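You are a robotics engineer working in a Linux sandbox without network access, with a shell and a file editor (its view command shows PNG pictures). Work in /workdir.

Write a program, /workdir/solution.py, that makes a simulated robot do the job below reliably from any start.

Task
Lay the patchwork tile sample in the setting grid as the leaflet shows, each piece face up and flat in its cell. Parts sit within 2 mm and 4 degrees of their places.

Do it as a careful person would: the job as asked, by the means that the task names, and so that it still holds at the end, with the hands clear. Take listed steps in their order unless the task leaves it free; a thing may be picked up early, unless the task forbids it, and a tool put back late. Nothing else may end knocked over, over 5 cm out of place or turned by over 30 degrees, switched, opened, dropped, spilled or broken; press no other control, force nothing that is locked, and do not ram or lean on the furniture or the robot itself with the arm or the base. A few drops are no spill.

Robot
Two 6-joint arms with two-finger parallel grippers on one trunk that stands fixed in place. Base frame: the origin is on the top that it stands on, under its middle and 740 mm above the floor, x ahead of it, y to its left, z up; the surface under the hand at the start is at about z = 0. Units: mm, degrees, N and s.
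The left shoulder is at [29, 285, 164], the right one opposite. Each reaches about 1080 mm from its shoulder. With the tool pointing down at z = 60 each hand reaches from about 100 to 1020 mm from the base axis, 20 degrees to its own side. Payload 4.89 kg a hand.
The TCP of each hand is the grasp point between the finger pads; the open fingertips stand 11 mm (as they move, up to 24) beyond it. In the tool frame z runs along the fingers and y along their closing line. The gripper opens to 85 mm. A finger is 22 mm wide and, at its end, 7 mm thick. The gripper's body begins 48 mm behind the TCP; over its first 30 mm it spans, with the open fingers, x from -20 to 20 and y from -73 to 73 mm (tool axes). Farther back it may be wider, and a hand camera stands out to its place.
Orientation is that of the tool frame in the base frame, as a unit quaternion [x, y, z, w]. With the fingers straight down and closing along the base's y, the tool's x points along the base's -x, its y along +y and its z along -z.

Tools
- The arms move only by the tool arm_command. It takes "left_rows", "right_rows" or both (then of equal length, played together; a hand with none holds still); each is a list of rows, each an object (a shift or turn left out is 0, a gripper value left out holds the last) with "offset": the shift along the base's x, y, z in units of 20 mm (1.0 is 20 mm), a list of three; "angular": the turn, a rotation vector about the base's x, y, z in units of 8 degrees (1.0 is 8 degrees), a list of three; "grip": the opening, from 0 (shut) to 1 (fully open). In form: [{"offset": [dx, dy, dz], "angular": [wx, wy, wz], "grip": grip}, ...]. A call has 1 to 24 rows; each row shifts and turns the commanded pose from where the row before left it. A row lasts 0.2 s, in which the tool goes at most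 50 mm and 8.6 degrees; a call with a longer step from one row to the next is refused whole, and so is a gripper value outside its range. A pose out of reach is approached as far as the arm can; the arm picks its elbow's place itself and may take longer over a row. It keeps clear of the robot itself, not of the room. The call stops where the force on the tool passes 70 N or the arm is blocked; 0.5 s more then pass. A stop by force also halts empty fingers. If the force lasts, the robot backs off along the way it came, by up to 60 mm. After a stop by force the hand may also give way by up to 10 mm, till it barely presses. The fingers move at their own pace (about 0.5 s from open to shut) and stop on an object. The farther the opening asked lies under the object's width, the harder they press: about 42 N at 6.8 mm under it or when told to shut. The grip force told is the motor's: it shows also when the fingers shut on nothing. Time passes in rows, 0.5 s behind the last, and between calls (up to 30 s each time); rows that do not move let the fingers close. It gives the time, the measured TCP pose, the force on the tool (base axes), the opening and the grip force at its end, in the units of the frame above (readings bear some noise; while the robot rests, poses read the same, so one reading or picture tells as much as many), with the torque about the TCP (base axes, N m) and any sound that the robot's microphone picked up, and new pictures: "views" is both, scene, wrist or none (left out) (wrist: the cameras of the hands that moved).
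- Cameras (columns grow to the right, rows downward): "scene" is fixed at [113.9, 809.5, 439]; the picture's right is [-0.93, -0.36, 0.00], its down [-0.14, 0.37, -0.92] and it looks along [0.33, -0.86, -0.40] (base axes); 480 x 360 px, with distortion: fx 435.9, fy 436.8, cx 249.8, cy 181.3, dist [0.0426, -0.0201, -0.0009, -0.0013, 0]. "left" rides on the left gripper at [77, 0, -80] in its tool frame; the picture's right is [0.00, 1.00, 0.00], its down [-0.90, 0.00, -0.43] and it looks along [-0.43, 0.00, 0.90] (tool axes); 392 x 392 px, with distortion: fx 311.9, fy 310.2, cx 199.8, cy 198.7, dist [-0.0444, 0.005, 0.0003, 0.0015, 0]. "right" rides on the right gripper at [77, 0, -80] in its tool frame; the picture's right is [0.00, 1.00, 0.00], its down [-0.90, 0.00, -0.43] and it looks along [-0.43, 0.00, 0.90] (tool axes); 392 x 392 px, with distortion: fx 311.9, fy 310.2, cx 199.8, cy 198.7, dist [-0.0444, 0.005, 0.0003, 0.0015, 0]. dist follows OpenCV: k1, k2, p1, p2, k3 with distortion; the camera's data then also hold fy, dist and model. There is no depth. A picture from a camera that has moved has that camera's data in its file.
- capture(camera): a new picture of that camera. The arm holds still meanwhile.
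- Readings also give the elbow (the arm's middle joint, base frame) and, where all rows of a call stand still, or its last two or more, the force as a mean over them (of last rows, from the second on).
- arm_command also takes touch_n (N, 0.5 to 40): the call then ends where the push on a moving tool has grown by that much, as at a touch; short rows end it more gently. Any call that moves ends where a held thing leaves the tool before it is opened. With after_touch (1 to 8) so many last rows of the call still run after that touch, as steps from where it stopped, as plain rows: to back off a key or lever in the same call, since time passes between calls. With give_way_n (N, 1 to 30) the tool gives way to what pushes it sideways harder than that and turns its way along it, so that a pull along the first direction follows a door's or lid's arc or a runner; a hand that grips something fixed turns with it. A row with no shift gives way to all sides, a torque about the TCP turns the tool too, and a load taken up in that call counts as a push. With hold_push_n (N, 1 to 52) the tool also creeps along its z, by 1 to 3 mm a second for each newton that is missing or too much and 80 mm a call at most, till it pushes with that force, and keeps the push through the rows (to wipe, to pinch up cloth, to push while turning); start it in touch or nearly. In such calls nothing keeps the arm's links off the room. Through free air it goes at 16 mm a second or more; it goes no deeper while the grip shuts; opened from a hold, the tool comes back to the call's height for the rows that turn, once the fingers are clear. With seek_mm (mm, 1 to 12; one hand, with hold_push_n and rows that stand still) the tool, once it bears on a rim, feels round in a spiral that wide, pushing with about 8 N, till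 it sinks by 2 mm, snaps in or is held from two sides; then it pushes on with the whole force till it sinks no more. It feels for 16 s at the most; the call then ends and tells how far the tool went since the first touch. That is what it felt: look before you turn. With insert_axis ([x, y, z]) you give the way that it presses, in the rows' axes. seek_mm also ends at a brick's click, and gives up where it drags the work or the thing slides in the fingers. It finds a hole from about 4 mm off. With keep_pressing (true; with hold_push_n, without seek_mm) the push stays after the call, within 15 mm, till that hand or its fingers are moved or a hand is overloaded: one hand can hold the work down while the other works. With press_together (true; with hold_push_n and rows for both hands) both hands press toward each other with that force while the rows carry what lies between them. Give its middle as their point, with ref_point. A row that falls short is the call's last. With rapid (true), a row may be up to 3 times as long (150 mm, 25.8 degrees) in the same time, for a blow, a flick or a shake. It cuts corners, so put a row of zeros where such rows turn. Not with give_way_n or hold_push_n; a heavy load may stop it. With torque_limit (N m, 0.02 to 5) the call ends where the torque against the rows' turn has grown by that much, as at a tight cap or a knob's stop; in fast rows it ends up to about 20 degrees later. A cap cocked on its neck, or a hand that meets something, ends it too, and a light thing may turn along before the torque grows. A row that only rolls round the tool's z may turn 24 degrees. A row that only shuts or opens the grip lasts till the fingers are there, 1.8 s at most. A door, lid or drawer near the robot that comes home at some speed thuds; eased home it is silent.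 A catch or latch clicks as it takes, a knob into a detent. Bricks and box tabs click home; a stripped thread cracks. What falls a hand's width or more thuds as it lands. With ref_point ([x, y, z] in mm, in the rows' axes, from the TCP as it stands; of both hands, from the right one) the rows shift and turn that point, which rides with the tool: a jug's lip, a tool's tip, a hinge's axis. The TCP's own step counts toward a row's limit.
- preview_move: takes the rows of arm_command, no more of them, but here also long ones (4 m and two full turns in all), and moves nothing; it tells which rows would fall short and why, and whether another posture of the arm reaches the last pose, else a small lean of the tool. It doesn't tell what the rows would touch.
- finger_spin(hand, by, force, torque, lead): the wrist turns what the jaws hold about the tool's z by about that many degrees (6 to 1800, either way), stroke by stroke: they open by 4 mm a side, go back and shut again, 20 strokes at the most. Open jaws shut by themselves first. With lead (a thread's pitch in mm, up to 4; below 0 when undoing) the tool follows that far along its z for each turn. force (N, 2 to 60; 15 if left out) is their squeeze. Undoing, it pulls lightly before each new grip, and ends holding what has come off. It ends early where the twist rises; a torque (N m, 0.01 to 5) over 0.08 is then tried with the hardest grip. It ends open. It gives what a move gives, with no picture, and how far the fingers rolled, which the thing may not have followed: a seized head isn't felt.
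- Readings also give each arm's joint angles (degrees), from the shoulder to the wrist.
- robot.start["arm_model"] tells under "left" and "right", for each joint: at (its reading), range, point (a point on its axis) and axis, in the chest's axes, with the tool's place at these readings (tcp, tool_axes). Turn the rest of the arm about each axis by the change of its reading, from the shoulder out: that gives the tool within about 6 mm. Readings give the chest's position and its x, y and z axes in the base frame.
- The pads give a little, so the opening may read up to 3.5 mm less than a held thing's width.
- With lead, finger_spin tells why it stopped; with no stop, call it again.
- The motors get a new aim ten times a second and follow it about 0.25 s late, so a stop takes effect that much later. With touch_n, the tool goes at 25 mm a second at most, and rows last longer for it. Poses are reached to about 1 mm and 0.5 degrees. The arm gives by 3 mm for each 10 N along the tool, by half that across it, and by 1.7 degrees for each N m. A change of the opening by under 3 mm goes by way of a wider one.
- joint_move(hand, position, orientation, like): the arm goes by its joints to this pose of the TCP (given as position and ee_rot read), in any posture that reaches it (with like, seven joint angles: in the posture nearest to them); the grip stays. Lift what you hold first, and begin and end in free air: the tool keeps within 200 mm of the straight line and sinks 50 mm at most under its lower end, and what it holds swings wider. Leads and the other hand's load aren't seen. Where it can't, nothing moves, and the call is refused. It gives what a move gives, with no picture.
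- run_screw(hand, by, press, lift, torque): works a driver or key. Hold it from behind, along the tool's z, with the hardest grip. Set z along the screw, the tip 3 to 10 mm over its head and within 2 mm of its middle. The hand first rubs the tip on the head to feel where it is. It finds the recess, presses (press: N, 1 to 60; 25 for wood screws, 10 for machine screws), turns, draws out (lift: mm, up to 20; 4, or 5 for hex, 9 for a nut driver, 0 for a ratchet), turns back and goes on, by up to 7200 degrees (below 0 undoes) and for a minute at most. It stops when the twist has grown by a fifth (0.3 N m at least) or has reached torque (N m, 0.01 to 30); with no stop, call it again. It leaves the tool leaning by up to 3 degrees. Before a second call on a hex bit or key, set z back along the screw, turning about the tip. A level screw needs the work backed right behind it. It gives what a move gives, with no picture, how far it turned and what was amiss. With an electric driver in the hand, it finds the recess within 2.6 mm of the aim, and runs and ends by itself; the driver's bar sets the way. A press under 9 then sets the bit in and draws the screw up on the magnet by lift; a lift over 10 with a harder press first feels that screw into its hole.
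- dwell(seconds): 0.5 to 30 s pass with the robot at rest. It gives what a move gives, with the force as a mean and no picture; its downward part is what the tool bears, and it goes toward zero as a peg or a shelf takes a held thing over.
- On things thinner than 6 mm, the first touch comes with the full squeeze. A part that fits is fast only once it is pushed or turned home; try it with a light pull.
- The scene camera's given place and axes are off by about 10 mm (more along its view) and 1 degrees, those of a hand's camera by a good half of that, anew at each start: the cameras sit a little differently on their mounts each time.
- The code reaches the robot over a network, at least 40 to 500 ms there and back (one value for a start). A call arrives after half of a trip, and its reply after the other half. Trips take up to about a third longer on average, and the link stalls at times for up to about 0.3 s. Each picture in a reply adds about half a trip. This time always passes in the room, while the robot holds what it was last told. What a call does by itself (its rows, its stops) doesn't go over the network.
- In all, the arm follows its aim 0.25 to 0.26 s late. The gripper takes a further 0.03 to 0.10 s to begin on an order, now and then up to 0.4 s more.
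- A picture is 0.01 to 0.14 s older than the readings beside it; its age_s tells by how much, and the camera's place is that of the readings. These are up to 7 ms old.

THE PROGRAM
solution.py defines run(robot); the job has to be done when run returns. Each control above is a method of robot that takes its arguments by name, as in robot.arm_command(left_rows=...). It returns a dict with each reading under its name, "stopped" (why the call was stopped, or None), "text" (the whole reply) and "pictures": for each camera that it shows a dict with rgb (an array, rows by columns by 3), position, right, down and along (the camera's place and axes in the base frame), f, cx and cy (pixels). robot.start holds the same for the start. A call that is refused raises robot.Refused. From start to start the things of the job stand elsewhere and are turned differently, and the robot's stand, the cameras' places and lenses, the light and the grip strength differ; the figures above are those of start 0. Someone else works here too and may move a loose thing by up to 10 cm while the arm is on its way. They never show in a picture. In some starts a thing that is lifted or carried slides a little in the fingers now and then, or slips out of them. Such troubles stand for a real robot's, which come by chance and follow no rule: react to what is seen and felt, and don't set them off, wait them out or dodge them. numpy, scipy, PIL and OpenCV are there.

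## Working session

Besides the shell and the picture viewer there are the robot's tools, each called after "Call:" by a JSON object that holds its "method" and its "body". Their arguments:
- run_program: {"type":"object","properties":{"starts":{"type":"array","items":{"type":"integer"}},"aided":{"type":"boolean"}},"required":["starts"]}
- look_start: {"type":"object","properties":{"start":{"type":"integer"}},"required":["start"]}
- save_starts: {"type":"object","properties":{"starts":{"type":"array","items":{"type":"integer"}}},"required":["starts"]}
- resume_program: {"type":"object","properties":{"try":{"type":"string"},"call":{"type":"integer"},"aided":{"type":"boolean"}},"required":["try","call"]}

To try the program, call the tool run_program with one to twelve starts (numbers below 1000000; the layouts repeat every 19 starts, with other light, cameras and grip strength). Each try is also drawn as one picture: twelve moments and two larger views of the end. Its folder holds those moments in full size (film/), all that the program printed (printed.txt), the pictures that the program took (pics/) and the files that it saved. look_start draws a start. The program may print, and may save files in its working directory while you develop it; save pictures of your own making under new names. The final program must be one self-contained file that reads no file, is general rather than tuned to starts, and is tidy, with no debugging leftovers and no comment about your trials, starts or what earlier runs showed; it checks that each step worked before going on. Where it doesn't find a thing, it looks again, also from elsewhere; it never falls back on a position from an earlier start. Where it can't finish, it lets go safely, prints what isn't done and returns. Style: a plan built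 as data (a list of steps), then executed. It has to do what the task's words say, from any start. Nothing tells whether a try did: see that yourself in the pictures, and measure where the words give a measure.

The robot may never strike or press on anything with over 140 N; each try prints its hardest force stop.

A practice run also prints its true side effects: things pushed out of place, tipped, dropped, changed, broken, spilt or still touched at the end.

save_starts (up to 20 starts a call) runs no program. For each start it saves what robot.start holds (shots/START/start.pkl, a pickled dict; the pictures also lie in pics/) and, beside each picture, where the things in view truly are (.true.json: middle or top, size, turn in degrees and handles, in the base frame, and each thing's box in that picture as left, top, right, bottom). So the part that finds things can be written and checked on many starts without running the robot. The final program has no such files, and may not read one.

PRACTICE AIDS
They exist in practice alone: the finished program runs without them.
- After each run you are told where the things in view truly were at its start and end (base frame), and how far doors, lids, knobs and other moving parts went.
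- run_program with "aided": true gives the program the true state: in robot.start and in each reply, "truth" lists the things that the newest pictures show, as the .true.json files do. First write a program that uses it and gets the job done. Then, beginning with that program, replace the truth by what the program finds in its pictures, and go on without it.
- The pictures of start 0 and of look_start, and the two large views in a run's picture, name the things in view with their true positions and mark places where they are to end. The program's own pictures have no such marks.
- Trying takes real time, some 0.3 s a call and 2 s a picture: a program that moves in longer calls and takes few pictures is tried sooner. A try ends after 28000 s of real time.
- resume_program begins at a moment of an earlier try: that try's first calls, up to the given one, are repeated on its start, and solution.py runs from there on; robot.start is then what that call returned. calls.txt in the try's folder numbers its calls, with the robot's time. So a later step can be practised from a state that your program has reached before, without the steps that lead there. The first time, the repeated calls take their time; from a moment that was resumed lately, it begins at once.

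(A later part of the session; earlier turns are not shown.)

Call:
{"method": "run_program", "body": {"starts": [17,13,7,5], "aided": true}}

```text
start 17: the program ran to its end; ended at 1164 s after 558 calls; force stops 0; side effects: none; picture: runs/022_start17/film.png
truly, at the start (base frame, mm): star tile middle [288.0, 287.0, 13.0], turned -9.0 degrees; diamond tile middle [247.0, 193.0, 13.0], turned 28.0 degrees; scroll tile middle [575.0, 451.0, 7.0], turned 15.0 degrees; wheel tile middle [122.0, -55.0, 7.0], turned -92.0 degrees; flower tile middle [202.0, 369.0, 13.0], turned 74.0 degrees; wheel tile middle [403.0, 279.0, 13.0], turned 177.0 degrees; star tile middle [300.0, 367.0, 13.0], turned -88.0 degrees; border strip middle [332.0, -199.0, 13.0], turned -90.0 degrees; corner piece middle [198.0, -422.0, 11.0], turned -100.0 degrees; border strip middle [332.0, -257.0, 13.0], turned -90.0 degrees; corner piece middle [121.0, 11.0, 7.0], turned -18.0 degrees; border strip middle [287.0, -317.0, 13.0], turned 92.0 degrees; corner piece middle [245.0, -432.0, 7.0], turned -27.0 degrees; border strip middle [391.0, -441.0, 7.0], turned -89.0 degrees; corner piece middle [128.0, -290.0, 7.0], turned -10.0 degrees; tile leaflet middle [563.0, -7.0, 133.0], turned -91.0 degrees
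truly, at the end (base frame, mm): star tile middle [354.0, 49.0, 25.0], turned 0.0 degrees; diamond tile middle [300.0, 49.0, 25.0], turned 90.0 degrees; diamond tile middle [355.0, -59.0, 25.0], turned 90.0 degrees; scroll tile middle [300.0, -5.0, 25.0], turned 0.0 degrees; wheel tile middle [300.0, -59.0, 25.0], turned -90.0 degrees; flower tile middle [355.0, -5.0, 25.0], turned 90.0 degrees; wheel tile middle [403.0, 279.0, 13.0], turned 177.0 degrees; star tile middle [300.0, 367.0, 13.0], turned -88.0 degrees; border strip middle [332.0, -199.0, 13.0], turned -90.0 degrees; border strip middle [332.0, -257.0, 13.0], turned -90.0 degrees; border strip middle [287.0, -317.0, 13.0], turned 92.0 degrees; border strip middle [391.0, -441.0, 7.0], turned -89.0 degrees; corner piece middle [128.0, -290.0, 7.0], turned -10.0 degrees; fingertip towel middle [403.0, 529.0, 18.0]; blue pyjama top middle [270.0, -551.0, 27.0]; fingertip towel middle [230.0, 560.0, 23.0]
Stopped: no flower piece is in sight.
Not done: flower, near row, left; wheel, near row, middle; star, near 
VERDICT 11 bad ['near row, left', 'near row, middle'] worst [1.1 0.  0. ]
2 setbacks

start 13: the program ran to its end; ended at 1974 s after 951 calls; force stops 0; side effects: none; picture: runs/022_start13/film.png
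truly, at the start (base frame, mm): star tile middle [79.0, 190.0, 7.0], turned 114.0 degrees; flower tile middle [359.0, 183.0, 13.0], turned 0.0 degrees; diamond tile middle [144.0, 3.0, 7.0], turned -94.0 degrees; diamond tile middle [165.0, -100.0, 7.0], turned 79.0 degrees; scroll tile middle [291.0, 45.0, 13.0], turned 129.0 degrees; wheel tile middle [163.0, 127.0, 7.0], turned -137.0 degrees; flower tile middle [441.0, 56.0, 13.0], turned 10.0 degrees; wheel tile middle [426.0, 232.0, 13.0], turned -10.0 degrees; star tile middle [574.0, 130.0, 7.0], turned 41.0 degrees; border strip middle [392.0, -348.0, 13.0], turned -93.0 degrees; border strip middle [390.0, -405.0, 13.0], turned -93.0 degrees; corner piece middle [184.0, -291.0, 7.0], turned 87.0 degrees; border strip middle [387.0, -462.0, 13.0], turned -93.0 degrees; corner piece middle [231.0, -568.0, 7.0], turned 80.0 degrees; border strip middle [384.0, -519.0, 13.0], turned -93.0 degrees; blue pyjama top middle [324.0, -700.0, 29.0]
truly, at the end (base frame, mm): star tile middle [296.0, -209.0, 25.0], turned 0.0 degrees; flower tile middle [296.0, -101.0, 25.0], turned -90.0 degrees; diamond tile middle [350.0, -101.0, 25.0], turned 180.0 degrees; diamond tile middle [404.0, -209.0, 25.0], turned 0.0 degrees; scroll tile middle [350.0, -155.0, 25.0], turned 90.0 degrees; wheel tile middle [349.0, -209.0, 25.0], turned 180.0 degrees; flower tile middle [404.0, -155.0, 25.0], turned -90.0 degrees; wheel tile middle [296.0, -155.0, 25.0], turned -91.0 degrees; star tile middle [404.0, -101.0, 25.0], turned 90.0 degrees; border strip middle [445.0, -155.0, 25.0], turned 0.0 degrees; border strip middle [349.0, -60.0, 25.0], turned -90.0 degrees; corner piece middle [184.0, -291.0, 7.0], turned 87.0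 degrees; border strip middle [370.0, -299.0, 12.0], turned -105.0 degrees; border strip middle [384.0, -519.0, 13.0], turned -93.0 degrees; corner piece middle [270.0, -404.0, 13.0], turned 51.0 degrees; blue pyjama top middle [324.0, -700.0, 29.0]
Stopped: right border: too many setbacks.
Not done: strip, right border; strip, near border; corner, far left co
VERDICT 6 bad ['right border', 'near border'] worst [1. 0. 1.]
27 setbacks

start 7: the program ran to its end; ended at 1897 s after 852 calls; force stops 0; side effects: none; picture: runs/022_start7/film.png
truly, at the start (base frame, mm): star tile middle [114.0, 122.0, 7.0], turned -17.0 degrees; flower tile middle [364.0, 65.0, 13.0], turned 99.0 degrees; diamond tile middle [445.0, 43.0, 13.0], turned 105.0 degrees; diamond tile middle [285.0, 38.0, 13.0], turned 177.0 degrees; scroll tile middle [432.0, 217.0, 13.0], turned -90.0 degrees; wheel tile middle [514.0, 189.0, 7.0], turned -86.0 degrees; flower tile middle [283.0, 115.0, 13.0], turned 153.0 degrees; wheel tile middle [432.0, 135.0, 13.0], turned -90.0 degrees; star tile middle [350.0, 217.0, 13.0], turned -88.0 degrees; border strip middle [382.0, -349.0, 13.0], turned -90.0 degrees; corner piece middle [169.0, -170.0, 7.0], turned 85.0 degrees; border strip middle [382.0, -406.0, 13.0], turned -90.0 degrees; corner piece middle [198.0, -390.0, 7.0], turned -89.0 degrees; border strip middle [382.0, -463.0, 13.0], turned -90.0 degrees; border strip middle [382.0, -520.0, 13.0], turned -90.0 degrees; tile leaflet middle [637.0, -115.0, 133.0], turned -86.0 degrees
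truly, at the end (base frame, mm): star tile middle [382.0, -94.0, 25.0], turned 5.0 degrees; flower tile middle [386.0, -147.0, 25.0], turned 5.0 degrees; diamond tile middle [327.0, -98.0, 25.0], turned 95.0 degrees; diamond tile middle [390.0, -201.0, 25.0], turned 95.0 degrees; scroll tile middle [332.0, -152.0, 25.0], turned -175.0 degrees; wheel tile middle [278.0, -155.0, 25.0], turned -175.0 degrees; flower tile middle [274.0, -102.0, 25.0], turned 95.0 degrees; wheel tile middle [336.0, -206.0, 25.0], turned -175.0 degrees; star tile middle [283.0, -209.0, 25.0], turned -175.0 degrees; border strip middle [426.0, -130.0, 27.0], turned 4.0 degrees; corner piece middle [169.0, -170.0, 7.0], turned 85.0 degrees; border strip middle [382.0, -406.0, 13.0], turned -90.0 degrees; corner piece middle [198.0, -390.0, 7.0], turned -89.0 degrees; border strip middle [382.0, -463.0, 13.0], turned -90.0 degrees; corner piece middle [266.0, -429.0, 13.0], turned -9.0 degrees; border strip middle [382.0, -520.0, 13.0], turned -90.0 degrees
Stopped: far border: too many setbacks.
Not done: strip, far border; strip, left border; strip, right border; 
VERDICT 17 bad ['far row, left', 'far row, middle'] worst [0. 0. 0.]
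24 setbacks

start 5: the program ran to its end; ended at 2617 s after 1302 calls; force stops 0; side effects: none; picture: runs/022_start5/film.png
truly, at the start (base frame, mm): star tile middle [259.0, 242.0, 13.0], turned -52.0 degrees; flower tile middle [432.0, 253.0, 13.0], turned -90.0 degrees; diamond tile middle [269.0, 352.0, 13.0], turned -164.0 degrees; diamond tile middle [157.0, 323.0, 7.0], turned 86.0 degrees; scroll tile middle [633.0, 449.0, 7.0], turned 152.0 degrees; wheel tile middle [146.0, 239.0, 7.0], turned 176.0 degrees; flower tile middle [555.0, 338.0, 7.0], turned -64.0 degrees; wheel tile middle [361.0, 288.0, 13.0], turned 61.0 degrees; star tile middle [447.0, 414.0, 13.0], turned 161.0 degrees; border strip middle [390.0, -143.0, 13.0], turned -93.0 degrees; corner piece middle [430.0, -189.0, 13.0], turned 127.0 degrees; border strip middle [178.0, -206.0, 7.0], turned 16.0 degrees; corner piece middle [292.0, -189.0, 13.0], turned -74.0 degrees; border strip middle [385.0, -257.0, 13.0], turned -93.0 degrees; corner piece middle [337.0, -192.0, 13.0], turned 20.0 degrees; border strip middle [382.0, -314.0, 13.0], turned -93.0 degrees
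truly, at the end (base frame, mm): star tile middle [298.0, -14.0, 25.0], turned -89.0 degrees; flower tile middle [405.0, 43.0, 25.0], turned -89.0 degrees; diamond tile middle [350.0, 96.0, 25.0], turned -179.0 degrees; diamond tile middle [405.0, -11.0, 25.0], turned 91.0 degrees; scroll tile middle [351.0, 42.0, 25.0], turned -179.0 degrees; wheel tile middle [351.0, -12.0, 25.0], turned -179.0 degrees; flower tile middle [296.0, 95.0, 25.0], turned -89.0 degrees; wheel tile middle [296.0, 41.0, 25.0], turned 91.0 degrees; star tile middle [404.0, 96.0, 25.0], turned -180.0 degrees; border strip middle [446.0, 44.0, 25.0], turned 1.0 degrees; corner piece middle [430.0, -189.0, 13.0], turned 127.0 degrees; border strip middle [349.0, 136.0, 25.0], turned -89.0 degrees; corner piece middle [343.0, -93.0, 18.0], turned -93.0 degrees; border strip middle [352.0, -54.0, 25.0], turned -89.0 degrees; corner piece middle [444.0, 138.0, 25.0], turned 1.0 degrees; border strip middle [256.0, 40.0, 25.0], turned 1.0 degrees
Stopped: far right corner: too many setbacks.
Clearing the hands: the right arm stopped short (None)
Clearing the hands: the right arm stopped short (None)
Clearing the hands: the right arm finds no way to its resting place
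Not done: corner, far right corner; corner, near left corner; corner, 
45 setbacks
```

```bash
cd /workdir; ls; ls runs | tail -20; wc -l src/*
```

```text
__pycache__
dev
pics
runs
shots
solution.py
src
src_019
start0
tmp
017_start9
018_start11
019_start0
019_start1
019_start10
019_start11
019_start17
019_start2
019_start4
019_start9
020_start0
020_start13
020_start3
020_start7
021_start0
021_start1
022_start13
022_start17
022_start5
022_start7
  250 src/a2_find.py
  412 src/a_base.py
  125 src/b_arm.py
  279 src/c_bench.py
  564 src/d_job.py
 1630 total
```

```bash
cd /workdir; cat src/a_base.py src/a2_find.py
```

```text
"""Lays the patchwork tile sample in the setting grid, in the order of the leaflet.

Lengths are in mm and angles in degrees, in the base frame. The pose of a box is
[x, y, z, yaw, pitch, roll] of the middle of its top face.
"""
from collections import namedtuple
from dataclasses import dataclass, field
from functools import cache

import cv2
import numpy as np
from scipy.optimize import least_squares
from scipy.spatial.transform import Rotation

# The leaflet's steps. A cell is the middle of a piece's place in the grid, x away from the robot and y to its
# left; turn is the direction of a strip's length.
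Step = namedtuple('Step', 'place kind cell turn')
PLAN = [
    Step('far row, left', 'star', (54, 54), 0),
    Step('far row, middle', 'flower', (54, 0), 0),
    Step('far row, right', 'diamond', (54, -54), 0),
    Step('middle row, left', 'diamond', (0, 54), 0),
    Step('centre', 'scroll', (0, 0), 0),
    Step('middle row, right', 'wheel', (0, -54), 0),
    Step('near row, left', 'flower', (-54, 54), 0),
    Step('near row, middle', 'wheel', (-54, 0), 0),
    Step('near row, right', 'star', (-54, -54), 0),
    Step('far border', 'strip', (95, 0), 90),
    Step('left border', 'strip', (0, 95), 0),
    Step('right border', 'strip', (0, -95), 0),
    Step('near border', 'strip', (-95, 0), 90),
    Step('far left corner', 'corner', (95, 95), 0),
    Step('far right corner', 'corner', (95, -95), 0),
    Step('near left corner', 'corner', (-95, 95), 0),
    Step('near right corner', 'corner', (-95, -95), 0),
]

# Grey levels of one eighth of each tile's face, whose pattern has the symmetry of a square.
PATTERNS = {
    'star': '445535899997322368999971148999987127999986269999766999865998753765412120011126',
    'flower': '778999986447458898667783458668899236589999355777893255557378864887556788875210',
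    'diamond': '566887202789678861037898985004888973016888631378874468886788865887558656557789',
    'scroll': '864432367764422123677423221246434342122258653213694345458555535233212110120422',
    'wheel': '223259975456002798643330376443333243334577234689984789986888864557864787665322',
}
THICKNESS = 14.0
SIZES = {**dict.fromkeys(PATTERNS, (50.0, 50.0, THICKNESS)),
         'strip': (158.0, 24.0, THICKNESS), 'corner': (24.0, 24.0, THICKNESS)}
TRAY_FLOOR, GRID_FLOOR, GRID_TOP = 6.0, 18.0, 23.0
GRID_INNER, GRID_OUTER = 108.0, 125.0
LAID_TOP, LOOSE_TOP = GRID_FLOOR + THICKNESS, TRAY_FLOOR / 2 + THICKNESS
LEAFLET_WIDTH, LEAFLET_HEIGHT, LEAFLET_DEPTH, LEAFLET_SLANT = 420.0, 265.0, 195.0, np.radians(27)

UP = np.array([0.0, 0.0, 1.0])
TOOL_DOWN = np.diag([-1.0, 1.0, -1.0])
CAMERA_SLANT = 25.5
CAMERA_IN_TOOL = np.array([77.0, 0.0, -80.0])
CAMERA_AXES = Rotation.from_euler('YZ', [-CAMERA_SLANT, 90], degrees=True).as_matrix()
FULL_OPENING = 85.0
WRIST_LENGTH, WRIST_OFFSET = 242.0, 134.0
# Balls (x, y, z, radius) in the tool frame that enclose the hand, its camera and the wrist.
HAND = np.array([(0, 42, 0, 20), (0, -42, 0, 20), (0, 50, -45, 25), (0, -50, -45, 25), (0, 0, -80, 45),
                 (0, 0, -130, 47), (0, 0, -185, 48), (0, 0, -242, 60), (77, 0, -92, 32)], float)
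# The rail on the wall: its distance behind the middle of the grid, its height and its radius.
RAIL = (384.0, 235.0, 10.0)
CARRY_HEIGHT, TRAVEL_HEIGHT = 68.0, 90.0
GRIP_DEPTH, SQUEEZE = 12.0, 5.0


class Setback(Exception):
    """A move or a check did not work out; the step may be tried again."""


# ------------------------------------------------------------------ geometry

def axes_of(angles):
    return Rotation.from_euler('ZYX', angles, degrees=True).as_matrix()


def angles_of(axes):
    return Rotation.from_matrix(axes).as_euler('ZYX', degrees=True)


def turn_z(yaw):
    cos, sin = np.cos(np.radians(yaw)), np.sin(np.radians(yaw))
    return np.array([[cos, -sin, 0.0], [sin, cos, 0.0], [0.0, 0.0, 1.0]])


def tool_axes(yaw, lean=0.0, roll=0.0):
    """Fingers down, turned by yaw; a lean above 0 points them back, under the camera."""
    return axes_of([yaw, lean, roll]) @ TOOL_DOWN


def wrap(angle, period=360.0):
    return (angle + period / 2) % period - period / 2


def finger_reach(opening):
    """How far the fingertips stand beyond the TCP."""
    return np.interp(opening, [0, 24, 40, 50, 60, 70, 85], [23.8, 23.9, 22.5, 21.1, 19.2, 16.5, 10.8])


def lattice(xs, ys):
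    x, y = np.meshgrid(xs, ys, indexing='ij')
    return np.stack([x, y, 0 * x], -1)


def search(score, start, spread, rounds, count=140):
    """Cross-entropy search for the vector near start that scores best."""
    random = np.random.default_rng(0)
    mean, cover = np.zeros(len(start)), np.eye(len(start))
    for _ in range(rounds):
        trials = random.multivariate_normal(mean, cover, count)
        elite = trials[np.argsort(-score(start + trials * spread))[:count // 7]]
        mean, cover = elite.mean(0), 0.75 * np.cov(elite.T) + 0.25 * cover
    best = start + mean * spread
    return best, float(score(best[None])[0])


# ------------------------------------------------------------------ pictures

def sample(image, uv):
    flat = np.asarray(uv, np.float32).reshape(-1, 2)
    count = len(flat)
    flat = np.resize(flat, (-(-count // 1024), 1024, 2))
    out = cv2.remap(image, flat, None, cv2.INTER_LINEAR, borderMode=cv2.BORDER_CONSTANT)
    return out.reshape((-1,) + image.shape[2:])[:count].reshape(uv.shape[:-1] + image.shape[2:])


class View:
    """A picture of a hand camera; mount holds the shift and turn that correct its given pose."""

    def __init__(self, picture, mount, opening=FULL_OPENING, wood=None):
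        self.picture, self.opening, self.wood = picture, opening, wood
        self.rgb = np.asarray(picture['rgb'], np.float32)
        given = np.array([picture['right'], picture['down'], picture['along']]).T
        self.tool_axes = Rotation.from_matrix(given).as_matrix() @ CAMERA_AXES.T
        self.tool_place = np.array(picture['position'], float) - self.tool_axes @ CAMERA_IN_TOOL
        self.images = {}
        self.set_mount(mount)
        self.mask_fingers()

    def set_mount(self, mount):
        self.place = self.tool_place + self.tool_axes @ (CAMERA_IN_TOOL + mount[:3])
        self.axes = self.tool_axes @ Rotation.from_rotvec(mount[3:], degrees=True).as_matrix() @ CAMERA_AXES

    def mask_fingers(self):
        self.valid = np.zeros(self.rgb.shape[:2], np.float32)
        self.valid[2:-2, 2:-2] = 1
        half, tip = self.opening / 2, finger_reach(self.opening) + 1
        outline = [(half - 1, tip), (half + 9, tip), (half + 20, tip - 30), (half + 20, -30), (half - 1, -30)]
        for side in (-1, 1):
            points = np.array([(x, side * y, z) for x in (-12, 12) for y, z in outline])
            uv = self.project(points @ self.tool_axes.T + self.tool_place)
            cv2.fillConvexPoly(self.valid, cv2.convexHull(np.int32(uv)), 0)

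    def project(self, points):
        local = np.float32(points - self.place) @ np.float32(self.axes)
        depth = np.maximum(local[..., 2], 1.0)
        x, y = np.clip(local[..., 0] / depth, -1.5, 1.5), np.clip(local[..., 1] / depth, -1.5, 1.5)
        lens = self.picture
        k1, k2, p1, p2, k3 = map(float, lens.get('dist', np.zeros(5)))
        r = x * x + y * y
        gain = 1 + r * (k1 + r * (k2 + r * k3))
        return np.stack([lens['f'] * (x * gain + 2 * p1 * x * y + p2 * (r + 2 * x * x)) + lens['cx'],
                         lens.get('fy', lens['f']) * (y * gain + p1 * (r + 2 * y * y) + 2 * p2 * x * y)
                         + lens['cy']], -1)

    def sees(self, points):
        return sample(self.valid, self.project(points)) > 0.99

    def pixels_per_mm(self, point):
        return self.picture['f'] / np.linalg.norm(point - self.place)

    def footprint(self, z):
        """Where the line of sight meets the level z, and how far off that is."""
        distance = (z - self.place[2]) / self.axes[2, 2]
        return self.place + self.axes[:, 2] * distance, distance

    def at_level(self, points, z):
        """Where the lines of sight through the points meet the level z."""
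        return self.place + (points - self.place) * (z - self.place[2]) / (points[..., 2:] - self.place[2])

    def smooth(self, blur):
        blur = max(0.5, round(blur * 4) / 4)
        if blur not in self.images:
            self.images[blur] = cv2.GaussianBlur(self.rgb, (0, 0), blur)
        return self.images[blur]

    def tints(self, blur):
        """Blueness and greenness, which shadows hardly change."""
        return np.log(self.smooth(blur) + 12) @ np.float32([[-1, -0.5], [0, 1], [1, -0.5]])

    def slopes(self, blur):
        """Gradients of relative brightness and of the tints, to the right and downward."""
        if ('slopes', blur) not in self.images:
            grey, level = self.smooth(blur).mean(2), self.smooth(8).mean(2) + 30
            tints = 2.5 * self.tints(blur + 0.25)
            self.images['slopes', blur] = [np.dstack([1.7 * cv2.Sobel(grey, cv2.CV_32F, k, 1 - k) / level,
                                                     cv2.Sobel(tints, cv2.CV_32F, k, 1 - k)]) for k in (1, 0)]
        return self.images['slopes', blur]

    def edge_strength(self, lines, blur):
        """Mean contrast across each line of points (..., n, 3), and the share of it that is in view."""
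        uv = self.project(lines)
        run = uv[..., -1:, :] - uv[..., :1, :]
        run = (run / (np.linalg.norm(run, axis=-1, keepdims=True) + 1e-6)).astype(np.float32)
        right, down = (sample(slope, uv) for slope in self.slopes(blur))
        across = right * run[..., 1:] - down * run[..., :1]
        along = right * run[..., :1] + down * run[..., 1:]
        contrast = np.sqrt(np.einsum('...i,...i', across, across)) - 0.7 * np.sqrt(np.einsum('...i,...i', along, along))
        seen = sample(self.valid, uv)
        return (np.sqrt(np.maximum(contrast, 0)) * seen).sum(-1) / (seen.sum(-1) + 1), seen.mean(-1)


# ------------------------------------------------------------------ pieces

def face_of(digits):
    quarter = np.zeros((12, 12), np.float32)
    quarter[np.triu_indices(12)] = list(map(int, digits))
    face = np.pad(np.maximum(quarter, quarter.T), (0, 12), mode='symmetric')
    return (face - face.mean()) / face.std()


FACES = {kind: face_of(digits) for kind, digits in PATTERNS.items()}
FACE_STEP = 2.0
FACE_POINTS = lattice(*[(np.arange(24) - 11.5) * FACE_STEP] * 2)
FACE_BLUR = np.exp(-np.subtract.outer(np.arange(24), np.arange(24)) ** 2 / 8).astype(np.float32)


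def placed(points, poses):
    """The points of a body at each of the poses: (poses, ..., 3)."""
    moved = points.reshape(-1, 3) @ axes_of(poses[:, 3:]).transpose(0, 2, 1) + poses[:, None, :3]
    return moved.reshape((len(poses),) + points.shape)


@cache
def box_edges(size, inset=0.2):
    """A box's edges as lines of points about its top's middle, and the outward normals of the faces at each.

    Long edges come in several parts; those of the top come first.
    """
    half, lines, normals = np.array(size) / 2 - [inset, inset, 0], [], []
    for axis, first, second, side in ((0, 1, 2, 1), (1, 0, 2, 1), (0, 1, 2, -1), (1, 0, 2, -1),
                                      (2, 0, 1, 1), (2, 0, 1, -1)):
        parts = 4 if size[axis] > 100 else 1
        for part in np.split(np.linspace(-1, 1, 10 * parts) * (half[axis] - 1.5), parts):
            for sign in (-1, 1):
                normals.append([sign * np.eye(3)[first], side * np.eye(3)[second]])
                lines.append(np.outer(part, np.eye(3)[axis]) + (np.sum(normals[-1], 0) - UP) * half)
    return np.array(lines), np.array(normals)


def top_outline(size, inset=0.2):
    lines, normals = box_edges(size, inset)
    return lines[normals[:, 1, 2] > 0]


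def sights(view, points, poses):
    """Directions to the camera from the points of a body at each of the poses, in the body's axes."""
    sight = np.einsum('pi,pij->pj', view.place - poses[:, :3], axes_of(poses[:, 3:]))[:, None] - points
    return sight / np.linalg.norm(sight, axis=-1, keepdims=True)


def edge_weights(view, size, poses):
    """How well the view can show each edge of a box at each of the poses, and tell it from the others."""
    lines, normals = box_edges(size)
    facing = np.einsum('efi,pei->pef', normals, sights(view, lines.mean(1), poses))
    parting = (facing * (np.abs(normals[:, ::-1]) @ size)).max(-1) * view.pixels_per_mm(poses[0, :3])
    length = np.linalg.norm(lines[:, -1] - lines[:, 0], axis=1) * np.linalg.norm(facing, axis=-1)
    weights = np.clip(parting / 3 - 0.6, 0, 1) * np.clip(length / 10 - 0.4, 0, 1)
    weights[:, normals[:, 1, 2] <= 0] /= 2
    weights[:, ~normals[:, :, 0].any(1)] /= 2 if size[0] > 100 else 1
    return weights


def detail(faces, seen):
    """The local contrast in sampled faces, which is free of broad shadows."""
    def local(values):
        return FACE_BLUR @ (values * seen) @ FACE_BLUR / (FACE_BLUR @ seen @ FACE_BLUR + 1e-3)
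    faces = faces - local(faces)
    return seen * faces / np.sqrt(local(faces ** 2) + 0.002)


def face_match(view, kind, poses, blur=1.0):
    """Correlation of a tile's pattern with what the view shows at each pose."""
    uv = view.project(placed(FACE_POINTS, poses))
    seen = sample(view.valid, uv)
    shown = detail(np.log(sample(view.smooth(blur * view.pixels_per_mm(poses[0, :3]))[..., 1], uv) + 10), seen)
    face = detail(0.3 * FACES[kind], np.ones_like(seen[0]))
    return (shown * face).sum((1, 2)) / np.sqrt((shown ** 2).sum((1, 2)) * (seen * face ** 2).sum((1, 2)) + 1)


def overhang(view, size, poses):
    """How unlike the face of a plain piece the view is just inside its outline, at each pose."""
    inset = round(max(1.2, 2.2 / view.pixels_per_mm(poses[0, :3])), 1)
    outlines = np.array([top_outline(size, inset), top_outline(size, min(inset + 7, size[1] / 2))])
    uv = view.project(placed(outlines, poses))
    colours, seen = np.log(sample(view.smooth(0.5), uv) + 12), sample(view.valid, uv).min(1)
    unlike = np.minimum(np.abs(colours[:, 0] - colours[:, 1]).mean(-1), 0.5)
    return ((unlike * seen).sum(-1) / (seen.sum(-1) + 1)).mean(-1)


def box_score(views, kind, around, blur):
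    """A function that tells how well poses close to the given one explain the views."""
    edges = []
    for view in views:
        weights = edge_weights(view, SIZES[kind], around[None])[0]
        lines, weights = box_edges(SIZES[kind])[0][weights > 0], weights[weights > 0]
        weights = weights * np.clip(2 * view.sees(placed(lines, around[None])[0]).mean(1) - 0.5, 0, 1)
        edges.append((lines, weights / (weights.sum() + 1e-3), sights(view, np.zeros(3), around[None])[0, 0, 2] > 0.25))

    def score(poses):
        total = 0
        for view, (lines, weights, face) in zip(views, edges):
            total = total + np.log(1 + 5 * view.edge_strength(placed(lines, poses), blur)[0]) @ weights
            if face and kind in FACES:
                total = total + 3 * face_match(view, kind, poses, max(1.0, 0.6 * blur))
            elif face and kind == 'strip':
< truncated lines 320-385 >
... offset = offsets[peak] + 0.25 * (before - after) / np.minimum(before - 2 * top + after, -1e-6)
    inside = ((view.place - points) * outward).sum(1) < 0
    found = inside & (sample(view.valid, probes).min(1) > 0.99) & (top > 4) & (top >= np.maximum(before, after))
    return found, (uv + offset[:, None] * normal)[found], normal[found]


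def adjust(views, mount, grid, reaches):
    """Fits the camera's mount and the grid's place to the floor's rim; also gives the median miss in pixels."""
    def misses(x):
        points = floor_rim(x[6:])[0]
        parts = [x[:3] / 30, x[3:6] / 3]
        for view, (found, uv, normal) in zip(views, traces):
            view.set_mount(x[:6])
            parts.append(((view.project(points[found]) - uv) * normal).sum(1))
        return np.concatenate(parts)

    def slopes(x):
        return np.transpose([(misses(x + step) - misses(x - step)) / 0.1 for step in 0.05 * np.eye(9)])

    x = np.r_[mount, grid]
    for reach in reaches:
        traces = [trace_rim(view, x[6:], reach) for view in views]
        x = least_squares(misses, x, slopes, loss='soft_l1', f_scale=0.3, ftol=1e-4).x
        left = np.abs(misses(x))
        for view in views:
            view.mask_fingers()
    return x[:6], x[6:], np.median(left) if len(left) > 60 * len(views) else np.inf


# ------------------------------------------------------------------ finding things

def level_image(view, z, yaw, step, image):
    """The picture laid onto the level z: its points (rows along yaw), their values and which are in view."""
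    centre, distance = view.footprint(z)
    count = round(min(distance, 420) * 0.95 / step)
    points = lattice(*[step * np.arange(-count, count + 1)] * 2) @ turn_z(yaw).T + centre
    uv = view.project(points)
    return points, sample(image, uv), (sample(view.valid, uv) > 0.99).astype(np.uint8)


def peaks(score, points, least):
    found = (score == cv2.dilate(score, np.ones((7, 7)))) & (score > least)
    return zip(score[found], points[found])


def tile_hints(view, z):
    """Places (score, kind, pose) where the view resembles a tile's pattern."""
    blur = 0.5 * FACE_STEP * view.picture['f'] / view.footprint(z)[1]
    for yaw in np.arange(0, 90, 7.5):
        points, grey, _ = level_image(view, z, yaw, FACE_STEP, view.smooth(blur)[..., 1])
        middles = (points[11:-12, 11:-12] + points[12:-11, 12:-11]) / 2
        for kind, face in FACES.items():
            match = cv2.matchTemplate(grey, face, cv2.TM_CCOEFF_NORMED)
            for score, point in peaks(match, middles, 0.58 if kind == 'star' else 0.45):
                if view.sees(point):
                    yield score, kind, np.r_[point, yaw, 0, 0]


def outline_hints(view, z, kinds):
    """Places (score, kind, pose) where the view shows the outline of a piece of these kinds."""
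    step = 1.5
    colour = np.log(view.smooth(0.6 * step * view.picture['f'] / view.footprint(z)[1]) + 12)
    for yaw in np.arange(0, 90, 3.0 if 'strip' in kinds else 9.0):
        points, image, seen = level_image(view, z, yaw, step, colour)
        seen = cv2.erode(seen, np.ones((3, 3)))
        edges = [np.linalg.norm(cv2.Sobel(image, cv2.CV_32F, k, 1 - k, scale=1 / 8), axis=2) for k in (0, 1)]
        edges = [np.sqrt(np.maximum(edges[k] - 0.5 * edges[1 - k], 0)) * seen for k in (0, 1)]
        for kind in kinds:
            length, width, _ = SIZES[kind]
            for turn in range(0, period_of(kind), 90) if kind == 'strip' or yaw % 9 == 0 else ():
                span, sides = np.array([width, length] if turn else [length, width]) / step, []
                for axis in (0, 1):
                    run = int(span[1 - axis] / 2) * 2 - 1
                    line = cv2.blur(edges[axis], (1, run) if axis else (run, 1))
                    sides += [np.roll(line, sign * round(span[axis] / 2), axis) for sign in (-1, 1)]
                for score, point in peaks((np.mean(sides, 0) + np.min(sides, 0)) / 2, points, 0.19):
                    yield score, kind, np.r_[point, yaw + turn, 0, 0]


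def period_of(kind):
    return 180 if kind == 'strip' else 90


def gap_to_box(points, size, pose):
    """Level distance of points from a box's outline; below 0 inside it."""
    local = np.abs((points[..., :2] - pose[:2]) @ turn_z(pose[3])[:2, :2]) - np.array(size[:2]) / 2
    return np.linalg.norm(np.maximum(local, 0), axis=-1) + np.minimum(local.max(-1), 0)


def certainty(view, kind, pose, held=False):
    """How clearly the view shows such a piece at the pose; above 1 it counts as seen."""
    size = SIZES[kind]
    inside = lattice(*[np.linspace(-1, 1, int(side / 4)) * (side / 2 - 4) for side in size[:2]])
    inside = placed(inside, pose[None])[0]
    if view.sees(inside).mean() < 0.6:
        return 0.0
    if kind in FACES:
        return face_match(view, kind, pose[None])[0] / 0.55
    strength, seen = view.edge_strength(placed(top_outline(size), pose[None])[0], 0.8)
    if np.mean(seen < 0.5) > (0.5 if held else 0.33):
        return 0.0
    strength = strength[seen >= 0.5]
    uv = view.project(inside[view.sees(inside)])
    rough = np.percentile(sum((sample(slope, uv) ** 2).sum(-1) for slope in view.slopes(0.8)), 60) ** 0.25
    sharp = min(np.percentile(strength, 30 if held else 0) / 0.38, strength.mean() * min(1 / 0.65, 0.75 / rough))
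    colours = sample(view.smooth(1), uv)
    blueness = np.log((colours[:, 2] + 12) / (colours[:, 0] + 12)) - view.wood[0]
    if kind == 'corner':
        glare = np.median(colours[:, 0]) / min(1.05 * np.median(view.rgb[::8, ::8, 0]), 215)
        return min(sharp, max(1 - np.median(blueness) / 0.1, 1 + 5 * (glare - 1))) / 1.22
    return min(sharp, 0.5 + np.percentile(blueness, 2) / (0.3 if kind == 'strip' else 0.2))


def measure(views, kind, start, play=2.0):
    """The pose of a piece near start: level, unless a tilt explains the views clearly better."""
    turn, tilts = (0.5 * play, [8, 10]) if kind == 'strip' else (1.5 * play, [12, 12])
    level, plain = fit_box(views, kind, start * [1, 1, 1, 1, 0, 0], [play, play, 3, turn, 0, 0])
    start = start if start[4:].any() else level
    tilted, score = fit_box(views, kind, start, [play, play, 3, turn, *tilts], rounds=14)
    return tilted if score > plain + 0.08 else level


def resting_box(kind, pose):
    """Size and pose of a piece's box, taking the side that is uppermost as its top."""
    length, width, height = SIZES[kind]
    angles = np.r_[pose[3:5], wrap(pose[5], 90)]
    size = (length, height, width) if round((pose[5] - angles[2]) / 90) % 2 else SIZES[kind]
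    return size, np.r_[middle_of(SIZES[kind], pose) + size[2] / 2 * axes_of(angles)[:, 2], angles]


def middle_of(size, pose):
    return pose[:3] - size[2] / 2 * axes_of(pose[3:])[:, 2]


@cache
def box_sides(size):
    """Points spread over each side of a box, about its top's middle, with the sides' normals and areas."""
    normals, half = np.vstack([np.eye(3), -np.eye(3)]), np.array(size) / 2
    spread = lattice(*[np.linspace(-1, 1, 4)] * 2).reshape(-1, 3)
    points = [np.roll(spread, 1 + side, axis=1) * (half - 2.5) + (normals[side] - UP) * half for side in range(6)]
    return np.array(points), normals, np.prod(size) / (np.abs(normals) @ size)


def evidence(views, kind, poses, blur):
    """How much speaks for a piece at each of the poses: edges, its pattern, and plain sides of its colour."""
    size, total = SIZES[kind], np.zeros(len(poses))
    points, normals, areas = box_sides(size)
    lines, spots = placed(box_edges(size)[0], poses), placed(points, poses)
    upward = np.maximum(axes_of(poses[:, 3:])[:, 2] @ normals.T, 0)[..., None]
    for view in views:
        strength, seen = view.edge_strength(lines, blur)
        weights = edge_weights(view, size, poses) * seen
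        total += ((np.log(1 + 5 * strength) - 1) * weights).sum(1) / (weights.sum(1) + 1)
        facing = (sights(view, points.mean(1), poses) * normals).sum(-1)
        shares = np.maximum(facing - 0.1, 0) * areas
        shares /= shares.sum(1, keepdims=True) + 1
        uv = view.project(spots)
        colours, seen = np.log(sample(view.smooth(blur), uv) + 12), sample(view.valid, uv)
        usual = (colours * seen[..., None]).sum(2, keepdims=True) / (seen.sum(2)[..., None, None] + 1e-3)
        blueness = colours[..., 2] - colours[..., 0] - view.wood[0]
        flaws = upward * np.clip(blueness - 0.02 if kind == 'corner' else 0.2 - blueness, 0, 0.25)
        flaws += np.abs(colours - usual).mean(-1)
        shown = facing[:, 2] > 0.15
        if kind in FACES and shown.any():
            flaws[:, 2] = 0
            total[shown] += 3 * shares[shown, 2] * (face_match(view, kind, poses[shown], max(1.0, 0.6 * blur)) - 0.2)
        total -= 3 * ((flaws * seen).mean(2) * shares).sum(1)
    return total / len(views)


def posture(views, kind, near, ceiling, vacant):
    """The pose of a piece in any attitude close to near, its lowest point under ceiling; None if there is none.

    Many guesses at its middle and its angles are improved side by side, and the worse ones dropped each round;
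    vacant tells which places are open to its middle.
    """
    def posed(guesses):
        return np.c_[guesses[:, :3] + THICKNESS / 2 * axes_of(guesses[:, 3:])[:, :, 2], guesses[:, 3:]]

    random, long, count = np.random.default_rng(0), kind == 'strip', 8192
    yaws = random.normal(near[3], 4, count) if long else random.uniform(-180, 180, count)
    rolls = np.where(random.random(count) < 0.3, random.choice([0, 90, 180], count), random.uniform(-95, 95, count))
    angles = np.c_[yaws, random.normal(0, 4, count), rolls]
    heights = np.abs(axes_of(angles)[:, 2]) @ SIZES[kind] / 2 + random.uniform(0, ceiling, count)
    places = near[:2] + random.normal(0, [18 if long else 8, 8], (count, 2)) @ turn_z(near[3])[:2, :2].T
    guesses = np.c_[places, heights, angles][:, None]
    for keep, reach in zip((512, 256, 128, 64, 48, 32, 16, 16, 8, 8, 8, 1), np.geomspace(4, 0.5, 12)):
        scores = evidence(views, kind, posed(guesses.reshape(-1, 6)), np.clip(round(reach), 0.8, 3))
        scores = scores.reshape(guesses.shape[:2]) - 5 * ~vacant(guesses[..., :3])
        order = np.argsort(-scores.max(1))[:keep]
        best = guesses[order, scores[order].argmax(1)]
        steps = random.normal(0, 0.6 * reach, (keep, max(5, 1536 // keep), 6))
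        steps[:, 0] = 0
        guesses = best[:, None] + steps * ([1, 1, 1, 0.7, 1, 4] if long else [1, 1, 1, 3, 3, 3])
    best[:, 5] = wrap(best[:, 5], 360 if kind in FACES else 180)
    return posed(best)[0] if scores.max() > {'strip': 0.08, 'corner': 0.27}.get(kind, 0.5) else None


def changed(before, after, points):
    """Which points of a lattice look different in two views from the same place, shadows aside."""
    first, second = (np.log(sample(view.smooth(1), view.project(points)) + 12) for view in (before, after))
    seen = before.sees(points) & after.sees(points)
    change = (second - first) * seen[..., None]
    broad = cv2.medianBlur(np.uint8(np.clip(128 + 200 * change, 0, 255)), 41)
    change -= (broad - np.float32(128)) / 200
    grey = change.mean(-1)
    return seen & (np.abs(grey) + 2 * np.linalg.norm(change - grey[..., None], axis=-1) > 0.2)


def overlap(kind, pose, other_kind, other_pose):
    """Whether the middle of one piece is in the other."""
    gap = min(gap_to_box(pose, SIZES[other_kind], other_pose), gap_to_box(other_pose, SIZES[kind], pose))
    return gap < 4 and abs(pose[2] - other_pose[2]) < 11


def find_pieces(view, z, kinds, possible, least=1.0):
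    """The pieces (kind, pose, certainty) in view that lie face up near the level z, at places that are possible."""
    hints = [hint for hint in tile_hints(view, z) if hint[1] in kinds] if set(kinds) & set(FACES) else []
    if set(kinds) - set(FACES):
        hints += outline_hints(view, z, [kind for kind in kinds if kind not in FACES])
    found, tried = [], []
    for _, kind, pose in sorted(hints, key=lambda hint: -hint[0])[:1500]:
        if (any(kind == k and np.hypot(*(pose - p)[:2]) < 9 for k, p in tried) or not possible(pose)
                or any(overlap(kind, pose, k, p) for k, p, sure in found if sure > 1)
                or certainty(view, kind, pose) < 0.45):
            continue
        tried.append((kind, pose))
        pose = fit_box([view], kind, pose, [1.5, 1.5, 3, 1 if kind == 'strip' else 3, 0, 0], rounds=5)[0]
        if 0.7 < certainty(view, kind, pose) < 1.1:
            pose = measure([view], kind, pose)
        if certainty(view, kind, pose) > least and possible(pose):
            found.append((kind, pose, certainty(view, kind, pose)))
        if len(tried) > 60:
            break
    return found


def bare_wood(view, points):
    """Which points on the table the view shows well, which have the colour of wood and which are plain too."""
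    rays = view.place - points
    shown = view.sees(points) & (np.linalg.norm(rays[..., :2], axis=-1) < rays[..., 2])
    contrast = sum((slope ** 2).sum(-1) for slope in view.slopes(1.0)) ** 0.25
    foreign = np.linalg.norm((view.tints(1.5) - view.wood) * [1, 2.5], axis=-1) / 0.33
    grain = np.percentile(contrast[(foreign < 1) & (view.valid > 0)].tolist() or [0], 75)
    marks = np.float32(np.dstack([foreign, contrast / max(0.75, 1.45 * grain)]))
    wooden = sample(cv2.dilate(marks, np.ones((3, 3))), view.project(points)) < 1
    return shown, wooden[..., 0], wooden.all(-1)


def leaflet_points(leaflets, along, up):
    """Points on the leaflet's sheet for each place (x, y, yaw) of the middle of its lower edge."""
    local = np.stack([up * np.sin(LEAFLET_SLANT), along, up * np.cos(LEAFLET_SLANT)], -1)
    poses = np.zeros((len(leaflets), 6))
    poses[:, [0, 1, 3]] = leaflets
    return placed(local, poses)


def find_leaflet(views, grid):
    """Place (x, y, yaw) of the leaflet's lower edge, by its white margin against the wood, and a score."""
    half, rise = LEAFLET_WIDTH / 2, np.linspace(10, 110, 8)
    along = np.r_[np.linspace(-1, 1, 16) * (half - 15), np.full(8, -half), np.full(8, half)]
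    up = np.r_[np.zeros(16), rise, rise]
    inward_along, inward_up = np.r_[np.zeros(16), np.ones(8), -np.ones(8)], np.r_[np.ones(16), np.zeros(16)]
    tints = [view.tints(1.5)[..., 0] for view in views]

    def score(leaflets, reach=3.0):
        total, count = 0, 0
        pair = [leaflet_points(leaflets, along + k * inward_along, up + 2 * k * inward_up) for k in (reach, -reach)]
        for view, tint in zip(views, tints):
            uv = view.project(np.array(pair))
            seen = sample(view.valid, uv).min(0)
            total, count = total + np.clip(np.subtract(*sample(tint, uv)), -0.3, 0.3) * seen, count + seen
        return (total / (count + 0.3)).mean(1)

    trials = np.array([(x, y, yaw) for x in range(130, 280, 8) for y in range(-150, 151, 12)
                       for yaw in range(-18, 19, 3)]) + [grid[0], grid[1], 0]
    return search(score, trials[score(trials, 7.0).argmax()], np.array([4, 8, 1.5]), 8)
```

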